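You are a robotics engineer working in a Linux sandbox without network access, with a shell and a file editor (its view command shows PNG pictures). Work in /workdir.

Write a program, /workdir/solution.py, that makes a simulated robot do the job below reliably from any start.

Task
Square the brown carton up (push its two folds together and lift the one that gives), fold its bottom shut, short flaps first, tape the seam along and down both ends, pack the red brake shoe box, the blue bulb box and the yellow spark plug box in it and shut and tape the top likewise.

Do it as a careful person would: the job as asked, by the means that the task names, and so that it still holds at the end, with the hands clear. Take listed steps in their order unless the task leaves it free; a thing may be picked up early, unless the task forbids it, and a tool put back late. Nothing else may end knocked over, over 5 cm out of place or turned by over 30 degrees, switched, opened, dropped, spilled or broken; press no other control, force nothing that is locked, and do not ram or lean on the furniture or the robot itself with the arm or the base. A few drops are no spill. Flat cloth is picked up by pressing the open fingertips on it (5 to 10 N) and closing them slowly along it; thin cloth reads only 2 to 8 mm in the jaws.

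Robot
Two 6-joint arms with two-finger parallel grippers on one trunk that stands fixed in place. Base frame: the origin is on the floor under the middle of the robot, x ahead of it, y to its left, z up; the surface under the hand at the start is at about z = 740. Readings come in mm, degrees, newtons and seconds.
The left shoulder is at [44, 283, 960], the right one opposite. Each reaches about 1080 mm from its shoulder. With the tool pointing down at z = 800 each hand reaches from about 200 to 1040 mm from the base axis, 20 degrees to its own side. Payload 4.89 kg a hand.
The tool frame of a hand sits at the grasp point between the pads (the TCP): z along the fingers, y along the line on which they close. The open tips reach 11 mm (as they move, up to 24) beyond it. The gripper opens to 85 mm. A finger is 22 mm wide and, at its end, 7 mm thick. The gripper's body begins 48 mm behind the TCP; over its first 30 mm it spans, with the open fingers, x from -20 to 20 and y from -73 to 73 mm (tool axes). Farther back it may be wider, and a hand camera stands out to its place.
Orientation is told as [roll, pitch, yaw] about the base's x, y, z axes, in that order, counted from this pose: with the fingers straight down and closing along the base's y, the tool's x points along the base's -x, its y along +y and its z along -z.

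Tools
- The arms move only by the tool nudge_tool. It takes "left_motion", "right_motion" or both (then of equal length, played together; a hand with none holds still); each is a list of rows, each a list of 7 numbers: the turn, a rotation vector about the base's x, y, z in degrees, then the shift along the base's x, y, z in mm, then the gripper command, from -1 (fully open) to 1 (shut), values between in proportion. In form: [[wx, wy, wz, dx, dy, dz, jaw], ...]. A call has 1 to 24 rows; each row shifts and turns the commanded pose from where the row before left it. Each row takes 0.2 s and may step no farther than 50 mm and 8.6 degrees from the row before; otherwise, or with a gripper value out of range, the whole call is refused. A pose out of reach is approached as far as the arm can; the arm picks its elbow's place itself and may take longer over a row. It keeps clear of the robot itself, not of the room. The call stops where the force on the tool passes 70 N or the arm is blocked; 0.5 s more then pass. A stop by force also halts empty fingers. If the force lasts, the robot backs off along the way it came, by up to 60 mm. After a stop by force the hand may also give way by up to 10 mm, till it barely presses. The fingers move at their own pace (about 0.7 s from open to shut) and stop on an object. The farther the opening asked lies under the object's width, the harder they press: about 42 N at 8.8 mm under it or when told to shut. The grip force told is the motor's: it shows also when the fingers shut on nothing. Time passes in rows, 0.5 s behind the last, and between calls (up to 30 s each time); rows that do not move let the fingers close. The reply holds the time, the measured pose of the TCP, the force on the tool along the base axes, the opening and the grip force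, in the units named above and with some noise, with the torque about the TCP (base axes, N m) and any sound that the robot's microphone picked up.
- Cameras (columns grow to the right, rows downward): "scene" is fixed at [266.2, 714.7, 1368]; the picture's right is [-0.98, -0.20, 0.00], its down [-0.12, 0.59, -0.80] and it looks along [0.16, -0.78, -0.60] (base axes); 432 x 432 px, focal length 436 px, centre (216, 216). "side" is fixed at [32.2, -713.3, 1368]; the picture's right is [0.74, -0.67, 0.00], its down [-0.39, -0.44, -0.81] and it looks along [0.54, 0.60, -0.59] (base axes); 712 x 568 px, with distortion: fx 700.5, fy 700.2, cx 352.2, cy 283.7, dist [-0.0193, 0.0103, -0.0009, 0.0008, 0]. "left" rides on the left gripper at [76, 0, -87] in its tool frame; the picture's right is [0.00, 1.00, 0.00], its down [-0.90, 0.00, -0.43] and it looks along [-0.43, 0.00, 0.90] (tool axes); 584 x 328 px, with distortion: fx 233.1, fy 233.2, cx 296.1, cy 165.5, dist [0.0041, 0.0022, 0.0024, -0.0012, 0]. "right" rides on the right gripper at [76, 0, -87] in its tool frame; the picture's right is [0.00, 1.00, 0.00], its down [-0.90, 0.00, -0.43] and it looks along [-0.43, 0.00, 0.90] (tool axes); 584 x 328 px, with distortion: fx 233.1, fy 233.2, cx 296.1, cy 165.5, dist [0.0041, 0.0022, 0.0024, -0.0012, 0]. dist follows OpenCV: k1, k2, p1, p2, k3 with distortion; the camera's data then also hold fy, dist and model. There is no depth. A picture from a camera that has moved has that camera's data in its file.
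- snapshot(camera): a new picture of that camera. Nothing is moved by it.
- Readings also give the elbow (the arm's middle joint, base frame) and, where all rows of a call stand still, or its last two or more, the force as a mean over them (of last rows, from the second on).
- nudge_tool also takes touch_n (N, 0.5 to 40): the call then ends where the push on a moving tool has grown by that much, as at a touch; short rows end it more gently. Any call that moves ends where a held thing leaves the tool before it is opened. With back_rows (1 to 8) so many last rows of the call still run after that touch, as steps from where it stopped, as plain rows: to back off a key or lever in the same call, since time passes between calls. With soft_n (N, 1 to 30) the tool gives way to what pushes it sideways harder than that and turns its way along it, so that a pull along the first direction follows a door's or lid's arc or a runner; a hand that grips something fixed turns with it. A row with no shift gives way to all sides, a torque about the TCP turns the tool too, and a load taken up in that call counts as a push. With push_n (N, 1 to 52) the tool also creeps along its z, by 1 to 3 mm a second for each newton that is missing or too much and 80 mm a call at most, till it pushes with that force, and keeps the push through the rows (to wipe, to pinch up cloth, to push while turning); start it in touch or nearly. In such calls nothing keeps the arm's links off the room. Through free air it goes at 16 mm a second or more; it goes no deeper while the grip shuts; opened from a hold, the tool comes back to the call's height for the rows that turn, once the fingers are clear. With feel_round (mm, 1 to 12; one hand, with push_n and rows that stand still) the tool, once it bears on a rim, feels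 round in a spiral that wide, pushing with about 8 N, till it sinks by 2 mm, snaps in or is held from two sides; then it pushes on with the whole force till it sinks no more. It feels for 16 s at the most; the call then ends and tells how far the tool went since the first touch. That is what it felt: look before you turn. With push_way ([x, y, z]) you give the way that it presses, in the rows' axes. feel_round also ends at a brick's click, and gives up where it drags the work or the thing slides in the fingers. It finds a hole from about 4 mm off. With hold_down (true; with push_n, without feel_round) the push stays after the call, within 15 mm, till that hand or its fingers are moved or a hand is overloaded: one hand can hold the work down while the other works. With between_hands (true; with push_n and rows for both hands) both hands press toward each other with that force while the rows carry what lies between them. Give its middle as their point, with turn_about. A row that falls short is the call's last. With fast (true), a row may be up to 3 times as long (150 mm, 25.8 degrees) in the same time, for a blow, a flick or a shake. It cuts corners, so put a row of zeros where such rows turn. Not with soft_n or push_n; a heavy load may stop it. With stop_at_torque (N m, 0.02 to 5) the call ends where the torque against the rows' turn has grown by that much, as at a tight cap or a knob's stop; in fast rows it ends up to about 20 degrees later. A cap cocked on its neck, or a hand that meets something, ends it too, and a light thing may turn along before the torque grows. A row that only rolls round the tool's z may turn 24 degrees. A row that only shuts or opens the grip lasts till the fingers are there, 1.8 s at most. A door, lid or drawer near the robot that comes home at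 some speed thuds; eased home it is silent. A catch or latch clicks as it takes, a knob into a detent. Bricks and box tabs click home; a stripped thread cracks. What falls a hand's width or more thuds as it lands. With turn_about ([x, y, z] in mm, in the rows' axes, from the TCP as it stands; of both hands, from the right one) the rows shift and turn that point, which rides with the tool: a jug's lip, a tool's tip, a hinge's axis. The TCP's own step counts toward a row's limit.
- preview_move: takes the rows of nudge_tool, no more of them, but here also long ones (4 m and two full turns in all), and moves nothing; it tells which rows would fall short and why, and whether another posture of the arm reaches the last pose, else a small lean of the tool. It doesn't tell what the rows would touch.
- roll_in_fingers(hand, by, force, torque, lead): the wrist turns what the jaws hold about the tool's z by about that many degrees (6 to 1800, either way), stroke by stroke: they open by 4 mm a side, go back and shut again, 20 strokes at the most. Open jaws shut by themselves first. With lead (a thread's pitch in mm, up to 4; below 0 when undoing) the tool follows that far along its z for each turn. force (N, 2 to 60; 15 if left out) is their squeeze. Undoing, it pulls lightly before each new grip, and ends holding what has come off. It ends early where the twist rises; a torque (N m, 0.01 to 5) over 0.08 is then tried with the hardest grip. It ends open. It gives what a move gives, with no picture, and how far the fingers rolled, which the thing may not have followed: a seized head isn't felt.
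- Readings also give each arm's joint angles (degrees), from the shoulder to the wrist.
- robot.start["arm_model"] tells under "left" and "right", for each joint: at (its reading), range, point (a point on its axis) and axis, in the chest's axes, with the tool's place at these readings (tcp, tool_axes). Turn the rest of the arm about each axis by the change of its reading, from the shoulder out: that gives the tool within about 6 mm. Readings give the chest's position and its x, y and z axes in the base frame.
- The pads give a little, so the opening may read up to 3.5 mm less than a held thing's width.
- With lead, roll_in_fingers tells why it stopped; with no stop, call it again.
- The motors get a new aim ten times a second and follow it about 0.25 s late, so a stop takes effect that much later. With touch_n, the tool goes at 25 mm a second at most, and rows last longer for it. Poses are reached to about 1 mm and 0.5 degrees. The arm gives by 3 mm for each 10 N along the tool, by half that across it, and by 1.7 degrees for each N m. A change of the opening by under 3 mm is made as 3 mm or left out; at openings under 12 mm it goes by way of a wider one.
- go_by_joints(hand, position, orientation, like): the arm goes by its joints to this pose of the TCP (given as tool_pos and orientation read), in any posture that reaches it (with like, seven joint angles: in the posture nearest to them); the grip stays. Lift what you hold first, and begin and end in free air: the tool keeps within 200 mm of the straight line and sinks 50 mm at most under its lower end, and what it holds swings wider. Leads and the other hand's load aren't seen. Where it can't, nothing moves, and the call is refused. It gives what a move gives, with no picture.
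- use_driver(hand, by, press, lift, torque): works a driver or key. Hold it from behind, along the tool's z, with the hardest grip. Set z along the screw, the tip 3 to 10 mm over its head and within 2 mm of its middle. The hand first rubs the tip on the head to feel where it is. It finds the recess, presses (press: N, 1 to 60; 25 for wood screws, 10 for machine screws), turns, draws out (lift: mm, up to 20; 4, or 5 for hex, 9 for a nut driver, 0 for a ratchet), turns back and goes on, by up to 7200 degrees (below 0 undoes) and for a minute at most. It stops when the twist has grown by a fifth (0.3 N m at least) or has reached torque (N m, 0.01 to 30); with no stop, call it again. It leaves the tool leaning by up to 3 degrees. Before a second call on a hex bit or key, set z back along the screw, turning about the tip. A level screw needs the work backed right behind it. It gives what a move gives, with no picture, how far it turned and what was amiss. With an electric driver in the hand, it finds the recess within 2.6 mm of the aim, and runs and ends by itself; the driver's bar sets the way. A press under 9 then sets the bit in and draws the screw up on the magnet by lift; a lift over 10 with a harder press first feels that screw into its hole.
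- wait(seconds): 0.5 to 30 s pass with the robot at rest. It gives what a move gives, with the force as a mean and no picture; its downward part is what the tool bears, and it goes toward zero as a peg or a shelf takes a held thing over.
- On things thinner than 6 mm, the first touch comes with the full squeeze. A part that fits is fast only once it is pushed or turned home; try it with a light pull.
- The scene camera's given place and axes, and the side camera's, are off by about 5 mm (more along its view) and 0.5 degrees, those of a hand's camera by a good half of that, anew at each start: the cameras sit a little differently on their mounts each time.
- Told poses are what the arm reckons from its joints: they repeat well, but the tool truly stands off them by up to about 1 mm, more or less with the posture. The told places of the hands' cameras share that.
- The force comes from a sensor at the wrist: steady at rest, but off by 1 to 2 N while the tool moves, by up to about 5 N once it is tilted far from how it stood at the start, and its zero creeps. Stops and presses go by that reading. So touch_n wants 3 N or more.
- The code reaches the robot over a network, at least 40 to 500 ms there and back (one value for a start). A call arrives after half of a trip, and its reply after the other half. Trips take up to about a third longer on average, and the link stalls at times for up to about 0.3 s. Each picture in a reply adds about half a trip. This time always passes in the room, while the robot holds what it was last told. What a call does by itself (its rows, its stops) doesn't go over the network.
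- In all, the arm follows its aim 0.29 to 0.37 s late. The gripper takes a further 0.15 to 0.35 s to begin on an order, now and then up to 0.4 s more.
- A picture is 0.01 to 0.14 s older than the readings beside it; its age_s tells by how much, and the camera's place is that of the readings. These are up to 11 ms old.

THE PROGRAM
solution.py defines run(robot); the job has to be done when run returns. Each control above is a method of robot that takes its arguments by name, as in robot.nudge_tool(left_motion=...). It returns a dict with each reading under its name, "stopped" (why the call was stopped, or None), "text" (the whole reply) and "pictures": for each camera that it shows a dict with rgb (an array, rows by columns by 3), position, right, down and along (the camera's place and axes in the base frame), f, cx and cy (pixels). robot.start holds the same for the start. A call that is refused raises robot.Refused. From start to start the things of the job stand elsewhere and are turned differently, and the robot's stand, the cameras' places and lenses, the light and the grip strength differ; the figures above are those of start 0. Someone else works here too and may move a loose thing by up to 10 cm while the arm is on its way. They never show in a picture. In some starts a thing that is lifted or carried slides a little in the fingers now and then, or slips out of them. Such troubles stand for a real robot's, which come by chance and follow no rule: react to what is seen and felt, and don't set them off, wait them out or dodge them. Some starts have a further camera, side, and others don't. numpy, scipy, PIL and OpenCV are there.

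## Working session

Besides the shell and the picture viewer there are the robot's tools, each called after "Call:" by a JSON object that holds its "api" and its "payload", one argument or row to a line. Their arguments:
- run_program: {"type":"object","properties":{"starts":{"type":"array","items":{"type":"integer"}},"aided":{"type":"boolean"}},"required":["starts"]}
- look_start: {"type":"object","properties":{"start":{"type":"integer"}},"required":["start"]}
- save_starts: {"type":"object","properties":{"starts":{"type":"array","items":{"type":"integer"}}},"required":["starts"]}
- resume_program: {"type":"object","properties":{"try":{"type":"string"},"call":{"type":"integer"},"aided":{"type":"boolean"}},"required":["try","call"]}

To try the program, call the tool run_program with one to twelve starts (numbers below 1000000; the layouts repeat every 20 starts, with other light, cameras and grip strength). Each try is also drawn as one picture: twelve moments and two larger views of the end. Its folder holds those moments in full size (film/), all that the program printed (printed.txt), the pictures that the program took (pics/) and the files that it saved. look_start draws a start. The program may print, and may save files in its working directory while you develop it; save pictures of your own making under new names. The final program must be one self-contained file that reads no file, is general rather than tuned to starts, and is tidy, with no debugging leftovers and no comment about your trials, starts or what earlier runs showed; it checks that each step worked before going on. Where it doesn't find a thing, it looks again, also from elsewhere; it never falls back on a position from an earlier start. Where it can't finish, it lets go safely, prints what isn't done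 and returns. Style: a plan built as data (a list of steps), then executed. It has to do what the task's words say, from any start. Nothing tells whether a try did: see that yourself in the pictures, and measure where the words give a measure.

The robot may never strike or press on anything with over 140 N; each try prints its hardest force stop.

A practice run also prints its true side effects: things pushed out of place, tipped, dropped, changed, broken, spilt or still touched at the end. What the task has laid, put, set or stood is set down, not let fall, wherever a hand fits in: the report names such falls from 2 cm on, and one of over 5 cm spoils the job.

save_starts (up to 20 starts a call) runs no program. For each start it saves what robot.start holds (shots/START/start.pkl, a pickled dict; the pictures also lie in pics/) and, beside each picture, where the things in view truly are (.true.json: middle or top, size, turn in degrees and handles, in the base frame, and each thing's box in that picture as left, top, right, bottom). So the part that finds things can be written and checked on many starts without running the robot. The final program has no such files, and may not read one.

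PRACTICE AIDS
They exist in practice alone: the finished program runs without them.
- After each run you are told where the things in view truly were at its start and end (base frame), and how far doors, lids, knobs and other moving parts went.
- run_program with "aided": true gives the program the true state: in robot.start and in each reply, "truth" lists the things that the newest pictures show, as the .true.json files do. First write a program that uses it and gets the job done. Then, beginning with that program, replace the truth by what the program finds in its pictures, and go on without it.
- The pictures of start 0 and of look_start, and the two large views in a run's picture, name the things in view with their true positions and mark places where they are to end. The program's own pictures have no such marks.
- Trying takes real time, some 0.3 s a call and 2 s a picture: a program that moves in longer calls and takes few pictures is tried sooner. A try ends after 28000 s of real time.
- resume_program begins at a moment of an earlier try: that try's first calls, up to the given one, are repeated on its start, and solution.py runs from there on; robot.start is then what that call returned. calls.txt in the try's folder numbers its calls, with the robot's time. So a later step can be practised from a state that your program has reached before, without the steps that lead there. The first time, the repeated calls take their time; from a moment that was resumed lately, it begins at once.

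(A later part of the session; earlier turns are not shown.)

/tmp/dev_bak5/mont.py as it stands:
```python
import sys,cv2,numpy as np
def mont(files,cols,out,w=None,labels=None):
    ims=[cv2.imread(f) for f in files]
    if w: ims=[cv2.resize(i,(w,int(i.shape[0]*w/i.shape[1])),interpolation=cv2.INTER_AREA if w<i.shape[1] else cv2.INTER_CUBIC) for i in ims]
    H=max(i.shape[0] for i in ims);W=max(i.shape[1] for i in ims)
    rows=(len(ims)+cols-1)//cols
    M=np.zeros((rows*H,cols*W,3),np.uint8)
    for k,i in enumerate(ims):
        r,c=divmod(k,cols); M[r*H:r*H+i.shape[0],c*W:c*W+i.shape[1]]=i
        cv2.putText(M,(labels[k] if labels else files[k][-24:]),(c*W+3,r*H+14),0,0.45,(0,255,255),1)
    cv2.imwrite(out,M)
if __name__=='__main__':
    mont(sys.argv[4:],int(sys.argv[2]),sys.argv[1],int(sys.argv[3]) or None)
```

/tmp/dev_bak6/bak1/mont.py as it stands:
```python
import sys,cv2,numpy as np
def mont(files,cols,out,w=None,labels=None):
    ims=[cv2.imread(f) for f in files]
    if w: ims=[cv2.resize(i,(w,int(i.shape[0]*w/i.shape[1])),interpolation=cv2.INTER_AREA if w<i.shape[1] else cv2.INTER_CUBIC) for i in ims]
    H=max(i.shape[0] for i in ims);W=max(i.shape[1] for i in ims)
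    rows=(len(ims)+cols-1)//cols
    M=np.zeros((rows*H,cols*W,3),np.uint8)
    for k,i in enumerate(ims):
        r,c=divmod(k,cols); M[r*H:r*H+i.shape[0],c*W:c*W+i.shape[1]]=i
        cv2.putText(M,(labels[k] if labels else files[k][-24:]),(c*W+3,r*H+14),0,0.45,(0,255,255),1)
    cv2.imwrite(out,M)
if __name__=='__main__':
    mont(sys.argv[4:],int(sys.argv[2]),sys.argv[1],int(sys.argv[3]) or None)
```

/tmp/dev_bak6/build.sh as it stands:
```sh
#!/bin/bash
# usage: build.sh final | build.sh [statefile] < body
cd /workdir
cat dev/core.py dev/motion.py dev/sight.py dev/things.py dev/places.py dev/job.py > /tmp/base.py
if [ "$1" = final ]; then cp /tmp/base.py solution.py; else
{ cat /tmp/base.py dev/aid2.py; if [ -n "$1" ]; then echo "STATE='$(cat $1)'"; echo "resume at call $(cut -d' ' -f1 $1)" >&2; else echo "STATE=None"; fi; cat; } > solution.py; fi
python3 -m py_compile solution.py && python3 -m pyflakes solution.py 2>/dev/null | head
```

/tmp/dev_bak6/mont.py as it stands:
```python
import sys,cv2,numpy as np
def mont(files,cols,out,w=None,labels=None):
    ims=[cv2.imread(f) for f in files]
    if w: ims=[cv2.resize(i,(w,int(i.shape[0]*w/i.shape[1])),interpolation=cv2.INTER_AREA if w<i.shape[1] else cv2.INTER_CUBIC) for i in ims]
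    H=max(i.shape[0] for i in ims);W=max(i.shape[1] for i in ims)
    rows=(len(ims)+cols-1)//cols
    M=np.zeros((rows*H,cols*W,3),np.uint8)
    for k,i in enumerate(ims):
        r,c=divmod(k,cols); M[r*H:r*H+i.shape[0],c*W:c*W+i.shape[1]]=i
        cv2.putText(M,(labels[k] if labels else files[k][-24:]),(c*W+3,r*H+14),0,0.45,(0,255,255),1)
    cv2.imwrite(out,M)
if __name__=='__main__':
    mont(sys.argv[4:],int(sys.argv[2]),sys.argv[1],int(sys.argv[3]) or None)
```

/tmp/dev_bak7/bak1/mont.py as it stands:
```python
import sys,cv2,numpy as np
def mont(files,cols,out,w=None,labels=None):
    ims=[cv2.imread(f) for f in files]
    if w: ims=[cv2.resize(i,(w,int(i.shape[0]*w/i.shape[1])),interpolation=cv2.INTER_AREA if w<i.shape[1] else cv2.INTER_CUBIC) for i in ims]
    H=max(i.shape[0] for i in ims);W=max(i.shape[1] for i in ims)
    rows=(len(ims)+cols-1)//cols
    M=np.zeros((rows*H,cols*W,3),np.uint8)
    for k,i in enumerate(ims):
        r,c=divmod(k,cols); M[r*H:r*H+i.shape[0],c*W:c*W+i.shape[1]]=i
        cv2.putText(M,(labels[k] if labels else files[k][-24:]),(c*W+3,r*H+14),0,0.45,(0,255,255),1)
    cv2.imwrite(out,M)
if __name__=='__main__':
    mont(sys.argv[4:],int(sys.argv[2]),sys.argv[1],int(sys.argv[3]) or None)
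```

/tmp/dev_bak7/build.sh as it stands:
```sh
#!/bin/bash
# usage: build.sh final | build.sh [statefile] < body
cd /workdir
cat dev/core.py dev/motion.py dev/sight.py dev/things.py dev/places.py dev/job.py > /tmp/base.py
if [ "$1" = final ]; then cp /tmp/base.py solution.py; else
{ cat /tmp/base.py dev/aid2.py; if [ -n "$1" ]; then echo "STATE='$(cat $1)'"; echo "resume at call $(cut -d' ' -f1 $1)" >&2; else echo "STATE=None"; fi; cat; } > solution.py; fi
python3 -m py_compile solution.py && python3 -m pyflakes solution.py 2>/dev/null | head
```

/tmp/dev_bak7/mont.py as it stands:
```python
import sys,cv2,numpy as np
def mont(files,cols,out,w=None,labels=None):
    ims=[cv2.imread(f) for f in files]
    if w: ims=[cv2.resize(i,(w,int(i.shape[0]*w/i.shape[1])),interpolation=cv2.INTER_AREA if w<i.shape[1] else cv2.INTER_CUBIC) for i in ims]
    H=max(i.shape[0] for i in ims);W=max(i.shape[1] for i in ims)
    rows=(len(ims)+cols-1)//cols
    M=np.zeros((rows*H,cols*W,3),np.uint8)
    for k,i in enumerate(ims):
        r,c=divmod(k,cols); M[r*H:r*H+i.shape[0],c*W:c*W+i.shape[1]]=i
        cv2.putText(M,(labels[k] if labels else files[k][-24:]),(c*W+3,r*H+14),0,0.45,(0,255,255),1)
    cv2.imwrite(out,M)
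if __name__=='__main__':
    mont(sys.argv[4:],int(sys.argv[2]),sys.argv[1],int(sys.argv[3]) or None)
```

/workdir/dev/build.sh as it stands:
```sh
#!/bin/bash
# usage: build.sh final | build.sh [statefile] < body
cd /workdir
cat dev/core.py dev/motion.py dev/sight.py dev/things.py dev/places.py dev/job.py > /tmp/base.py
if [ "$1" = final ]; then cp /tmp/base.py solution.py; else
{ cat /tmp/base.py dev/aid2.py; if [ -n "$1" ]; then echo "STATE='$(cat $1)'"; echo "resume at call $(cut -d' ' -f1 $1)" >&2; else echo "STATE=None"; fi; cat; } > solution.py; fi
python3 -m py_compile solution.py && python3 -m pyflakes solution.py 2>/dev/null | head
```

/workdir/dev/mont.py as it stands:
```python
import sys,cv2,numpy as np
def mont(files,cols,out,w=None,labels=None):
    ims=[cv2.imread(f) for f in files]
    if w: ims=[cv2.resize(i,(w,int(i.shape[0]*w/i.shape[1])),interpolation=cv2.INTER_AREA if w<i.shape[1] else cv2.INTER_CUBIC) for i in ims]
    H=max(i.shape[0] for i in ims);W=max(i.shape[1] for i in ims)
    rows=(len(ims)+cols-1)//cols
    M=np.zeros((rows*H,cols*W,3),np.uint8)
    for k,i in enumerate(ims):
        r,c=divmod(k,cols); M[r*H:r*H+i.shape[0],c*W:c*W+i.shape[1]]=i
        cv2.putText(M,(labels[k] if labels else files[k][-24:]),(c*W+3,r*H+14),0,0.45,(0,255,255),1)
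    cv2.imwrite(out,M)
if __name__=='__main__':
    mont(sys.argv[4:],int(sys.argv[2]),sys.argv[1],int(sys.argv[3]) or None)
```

```bash
cd /workdir; export OMP_NUM_THREADS=1; dev/build.sh final; time python3 dev/t_hold.py 'runs/05[0-9]_*' 'runs/06[0-9]_*' > /tmp/hold0.txt; wc -l /tmp/hold0.txt; tail -1 /tmp/hold0.txt; awk '{g=substr($2,2)+0} g>=34 || g<=25 || /<<</' /tmp/hold0.txt
```

```text
447 /tmp/hold0.txt
[ 0.7 -1. ] [3.2 6.2]
050_start23/c105r g13 [ 2.9 -1.5] [-0.4  4.1] 
050_start23/c109r g13 [ 2.9 -1.2] [ 0.7 -0.1] 
050_start23/c123r g14 [ 2.8 -1.6] [-3.   7.2] <<<
050_start23/c148r g14 [ 1.8 -1.3] [-0.7  3.7] 
050_start23/c160r g14 [ 1.7 -1.4] [ 2.1 -1.6] 
050_start23/c166r g15 [ 1.2 -1.7] [0.4 1.7] 
050_start23/c354r g14 [ 2.  -0.2] [-0.1  5.6] 
050_start23/c359r g13 [ 2.3 -0. ] [0.6 2.5] 
050_start23/c373r g14 [ 1.9 -0.3] [-3.8  8.8] <<<
050_start23/c400r g14 [ 0.8 -0.3] [-1.9  6.2] <<<
050_start23/c415r g13 [ 0.2 -0.6] [ 1.1 -0.1] 
050_start23/c420r g14 [ 0.2 -0.4] [0.9 0.2] 
050_start31/c119r g9 [2.8 0.2] [ 3.5 -8.5] <<<
050_start31/c125r g17 [-3.2  0.9] [1.2 2.2] 
050_start31/c139r g17 [-3.1  1. ] [-2.7  5.7] 
050_start31/c164r g17 [-2.7  0. ] [1.1 0.6] 
050_start31/c176r g16 [-3.2 -0.4] [ 2.9 -2. ] 
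050_start31/c181r g16 [-3.5 -0.2] [ 2.1 -2.4] 
050_start31/c367r g8 [ 3.8 -0.8] [  4.2 -10.8] <<<
050_start31/c372r g7 [3.6 0.6] [0.4 0.8] 
050_start31/c383r g8 [3.8 0.8] [-1.8  7.6] <<<
050_start31/c411r g7 [ 3.7 -0.5] [-1.5  5.2] 
050_start31/c422r g7 [ 3.6 -0.4] [-0.6  1.3] 
050_start31/c427r g7 [ 3.4 -0.9] [ 0.4 -3.7] 
050_start36/c108r g13 [1.7 5.4] [1.5 0.2] 
050_start36/c114r g14 [1.9 5.7] [0.9 3.7] 
050_start36/c136r g15 [0.1 5.2] [1.5 2.3] 
050_start36/c166r g12 [0.9 4. ] [1.2 4.6] 
050_start36/c172r g12 [1.1 4.7] [1.4 3.5] 
050_start36/c214r g11 [-0.6  4.3] [0.8 4. ] 
050_start36/c237r g13 [-5.3  3.7] [1.5 2. ] 
050_start36/c264r g20 [ 0.3 -0.9] [-0.1  4.2] 
050_start36/c269r g20 [ 0.9 -0.6] [-1.5  4.8] 
050_start57/c108r g9 [ 3.4 -0.2] [ 3.3 -8.7] <<<
050_start57/c113r g9 [3.2 0.4] [-1.4  4.6] 
050_start57/c127r g9 [ 3.1 -0.2] [-3.   6.6] <<<
050_start57/c153r g8 [2.3 0.8] [-0.6  2.5] 
050_start57/c173r g12 [-0.2  0.7] [-1.2  3.9] 
050_start57/c349r g8 [3.8 0.5] [  3.7 -12. ] <<<
050_start57/c354r g8 [4.6 0.3] [-0.7  3.6] 
050_start57/c368r g9 [3.4 0.6] [-2.   4.7] 
050_start57/c394r g9 [3.  0.3] [-1.4  2.9] 
050_start57/c409r g8 [2.1 0.1] [ 3.5 -6. ] 
050_start57/c414r g9 [ 1.5 -0.2] [-0.2  0.5] 
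051_start36/c109r g11 [1.8 5.6] [ 3.1 -1.7] 
051_start36/c114r g11 [1.7 5.5] [0.2 4.5] 
051_start36/c139r g10 [-4.5  4.8] [ 2.2 -3.1] 
052_start21/c138r g21 [-0.5  5. ] [-1.1  3.5] 
052_start21/c142r g21 [-0.2  6.2] [-0.1  1.9] 
052_start21/c154r g20 [-3.7  4.4] [-1.5  1.4] 
052_start21/c181r g21 [-5.9  4.2] [-1.   2.1] 
052_start21/c199r g21 [-5.4  4.9] [-0.9  3.9] 
052_start27/c106r g21 [0.4 0.1] [0.4 1. ] 
052_start27/c109r g24 [-4.1 -0.7] [ 0.9 -1.5] 
052_start27/c121r g24 [-4.5 -1.1] [ 0.2 -1.7] 
052_start27/c148r g25 [-4.6 -1. ] [ 1.4 -2. ] 
052_start27/c160r g24 [-4.9 -1. ] [ 1.9 -2.4] 
052_start27/c164r g25 [-4.9 -1.3] [ 2.3 -1.1] 
052_start27/c345r g21 [0.2 0.2] [0.4 0.5] 
052_start27/c349r g21 [ 0.5 -0.3] [ 2.  -1.7] 
052_start27/c362r g22 [-0.5 -0.1] [1.3 0.7] 
052_start27/c389r g22 [-0.8 -0.2] [ 0.4 -1. ] 
052_start27/c400r g22 [-1.2  0.1] [ 1.9 -2.8] 
052_start27/c404r g23 [-1.  -0.2] [ 2.  -0.5] 
052_start28/c119r g23 [-2.4 -0.4] [ 2.  -2.5] 
052_start28/c122r g24 [-2.4 -0.3] [0.2 0.6] 
052_start28/c135r g24 [-6.2 -1.6] [ 3.1 -3.4] 
052_start28/c163r g23 [-6.3 -1.2] [ 0.3 -2.7] 
052_start28/c175r g25 [-5.5 -0.8] [ 0.6 -0.8] 
052_start28/c179r g25 [-6.  -1.4] [ 2.5 -1.9] 
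052_start28/c372r g23 [-2.  0.] [ 1.7 -0.8] 
052_start28/c376r g23 [-2.3  0. ] [ 0.2 -1.7] 
052_start28/c430r g25 [-5.4 -1.8] [ 3.2 -4. ] 
052_start28/c467r g24 [-1.2  0.5] [1.8 0.6] 
052_start28/c471r g23 [-1.7  0.3] [ 0.1 -1.7] 
052_start28/c484r g25 [-5.  -0.4] [ 2.1 -3.3] 
052_start28/c515r g25 [-5.  -1.2] [ 1.6 -2.1] 
052_start28/c534r g23 [-4.  -0.6] [ 2.8 -1.5] 
052_start28/c568r g23 [-1.9  0.4] [ 2.2 -1.7] 
052_start28/c573r g23 [-2.4 -0. ] [ 0.8 -0.8] 
052_start28/c585r g24 [-5.3 -0.6] [ 1.8 -1.8] 
052_start28/c613r g24 [-5.2 -0.6] [ 2.  -1.5] 
052_start28/c625r g24 [-4.4 -0.8] [ 2.3 -3.3] 
052_start28/c629r g24 [-5.  -0.1] [ 2.8 -3.6] 
052_start29/c164r g21 [-0.4  0.5] [ 1.2 -2.2] 
052_start29/c169r g22 [0.3 1.6] [0.9 1.1] 
052_start30/c122r g24 [-0.5  0.9] [0.1 1.9] 
052_start30/c127r g25 [-1.   0.4] [ 0.  -0.6] 
052_start30/c186r g24 [-0.7  1.4] [-0.1  3.8] 
052_start36/c109r g11 [2.1 5.2] [  5.8 -15.3] <<<
052_start36/c114r g12 [2.1 5.2] [-0.3  4.9] 
052_start36/c125r g12 [-14.    3.4] [ 1.7 -0.5] 
052_start36/c153r g11 [-14.1   3.7] [-1.5  4.2] 
052_start36/c163r g11 [-23.6   2.5] [ 3.6 -1.8] 
052_start36/c167r g11 [-24.    2.7] [-2.   3.9] 
054_start30/c123r g44 [-5.1  0.1] [10.   5.3] <<<
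054_start30/c127r g43 [-5.6 -0.9] [9.4 3.9] <<<
054_start30/c214r g37 [-15.1  -2.4] [-0.6 -1.8] 
055_start36/c123r g37 [-10.3  -1.6] [-0.8  1.9] 
055_start36/c127r g41 [-11.7  -2.3] [ 3.2 -4.8] 
055_start36/c138r g41 [-12.9  -2.5] [ 2.  -5.2] 
055_start36/c166r g40 [-13.3  -2.2] [ 1.4 -8.9] <<<
055_start36/c176r g40 [-13.4  -2.5] [ 1.3 -9.4] <<<
055_start36/c181r g42 [-13.8  -2.7] [ 1.2 -3.3] 
058_start46/c355r g34 [-12.6  -2.7] [2.9 0.9] 
058_start49/c364r g34 [-3.3  1. ] [0.1 1.2] 
058_start49/c376r g34 [-4.4  0.5] [ 1.6 -1.5] 
058_start49/c403r g34 [-4.8  0.7] [-1.1  1.4] 
058_start49/c413r g35 [-4.9  0.6] [ 2.9 -1.4] 
058_start49/c417r g35 [-4.6  0.1] [ 1.9 -1.3] 
058_start50/c106r g46 [-24.4   4.5] [-9.5 17.1] <<<
058_start50/c111r g46 [-24.6   5.2] [-9.8 18. ] <<<
058_start50/c451r g35 [-7.9 -0.4] [ 1.2 -1.8] 
058_start50/c455r g34 [-7.9 -0.3] [ 2.2 -3.8] 
063_start56/c114r g34 [-10.9  -0.6] [-1.4 -0.6] 
063_start56/c118r g34 [-10.8  -0.6] [ 0.8 -3.5] 
063_start56/c128r g35 [-11.8  -1. ] [-2.2 -0.5] 
063_start56/c154r g34 [-12.2  -1.1] [-3.4 -2.1] 
063_start56/c164r g34 [-13.1  -1.7] [ 3.1 -4.1] 
063_start56/c168r g36 [-13.   -1.5] [ 0.5 -0.6] 
067_start79/c167r g35 [-4.8 -0.3] [ 1.7 -2. ] 
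067_start79/c178r g36 [-5.3 -0.5] [ 1.4 -2.6] 
067_start79/c204r g36 [-4.8 -0. ] [-0.2 -1.8] 
067_start79/c214r g36 [-5.2 -0.6] [ 1.2 -3.7] 
067_start79/c218r g36 [-5.5  0.4] [ 4.9 -3.8] 
067_start79/c568r g35 [-8.7  2.8] [1.1 1.2] 
067_start83/c131r g34 [-9.8 -0.9] [-0.2 -1.8] 
067_start83/c135r g34 [-9.6 -1.2] [ 1.  -2.3] 
067_start83/c147r g35 [-11.1  -1.7] [  2.  -25.2] <<<
067_start83/c203r g34 [-10.3  -1. ] [-0.2 -0.8] 
067_start83/c207r g34 [-11.   -1.7] [ 0.3 -2.8] 
067_start83/c218r g35 [-12.1  -1.7] [  1. -25.] <<<
067_start83/c277r g37 [-12.7  -4.1] [  1.1 -21.8] <<<
067_start83/c283r g37 [-12.8  -4.3] [  1.3 -19.6] <<<
067_start83/c290r g37 [-13.3  -3.8] [  0.6 -20.8] <<<
067_start83/c321r g36 [-12.4  -2.1] [  1.  -23.5] <<<
067_start83/c325r g36 [-12.5  -2.2] [  1.1 -21.8] <<<
067_start83/c331r g36 [-12.6  -2.5] [  1.  -21.5] <<<
067_start83/c364r g36 [-12.3  -1.6] [  1.  -23.4] <<<
067_start83/c368r g36 [-12.6  -1.5] [  1.  -21.4] <<<
067_start83/c376r g42 [-14.2  -2.6] [ 0.8 -2.5] 
067_start83/c649r g37 [-13.1  -1.8] [  0.9 -17.4] <<<
067_start83/c652r g39 [-14.2  -2.6] [  0.3 -12.8] <<<
067_start87/c416r g43 [-6.4 -1.2] [8.6 1.1] 
067_start87/c498r g37 [-4.9 -0.9] [ 1.9 -1. ] 
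067_start87/c502r g37 [-5.  -0.7] [ 1.1 -1.2] 
067_start91/c132r g33 [-11.7  -3.4] [  0.4 -33.1] <<<
067_start94/c373r g37 [-5.3  0.1] [-0.9 -1.7] 
067_start94/c385r g38 [-5.2 -0.1] [-20.3  42.2] <<<
067_start94/c411r g38 [-5.3 -0.2] [-25.2  24.7] <<<
067_start94/c429r g38 [-5.1 -0.7] [-44.6  71.1] <<<
[ 0.7 -1. ] [3.2 6.2]
real	0m58.110s
user	0m54.855s
sys	0m3.592s
```

```bash
cd /workdir/runs; python3 ../dev/mont.py /tmp/m.png 3 500 067_start94/c373r.png 067_start94/c385r.png 067_start94/c411r.png 067_start91/c132r.png 067_start91/c139r.png 055_start36/c166r.png 058_start50/c106r.png 054_start30/c123r.png 067_start87/c416r.png 067_start87/c498r.png 067_start79/c218r.png 067_start94/c369r.png
```

```text
(no output)
```

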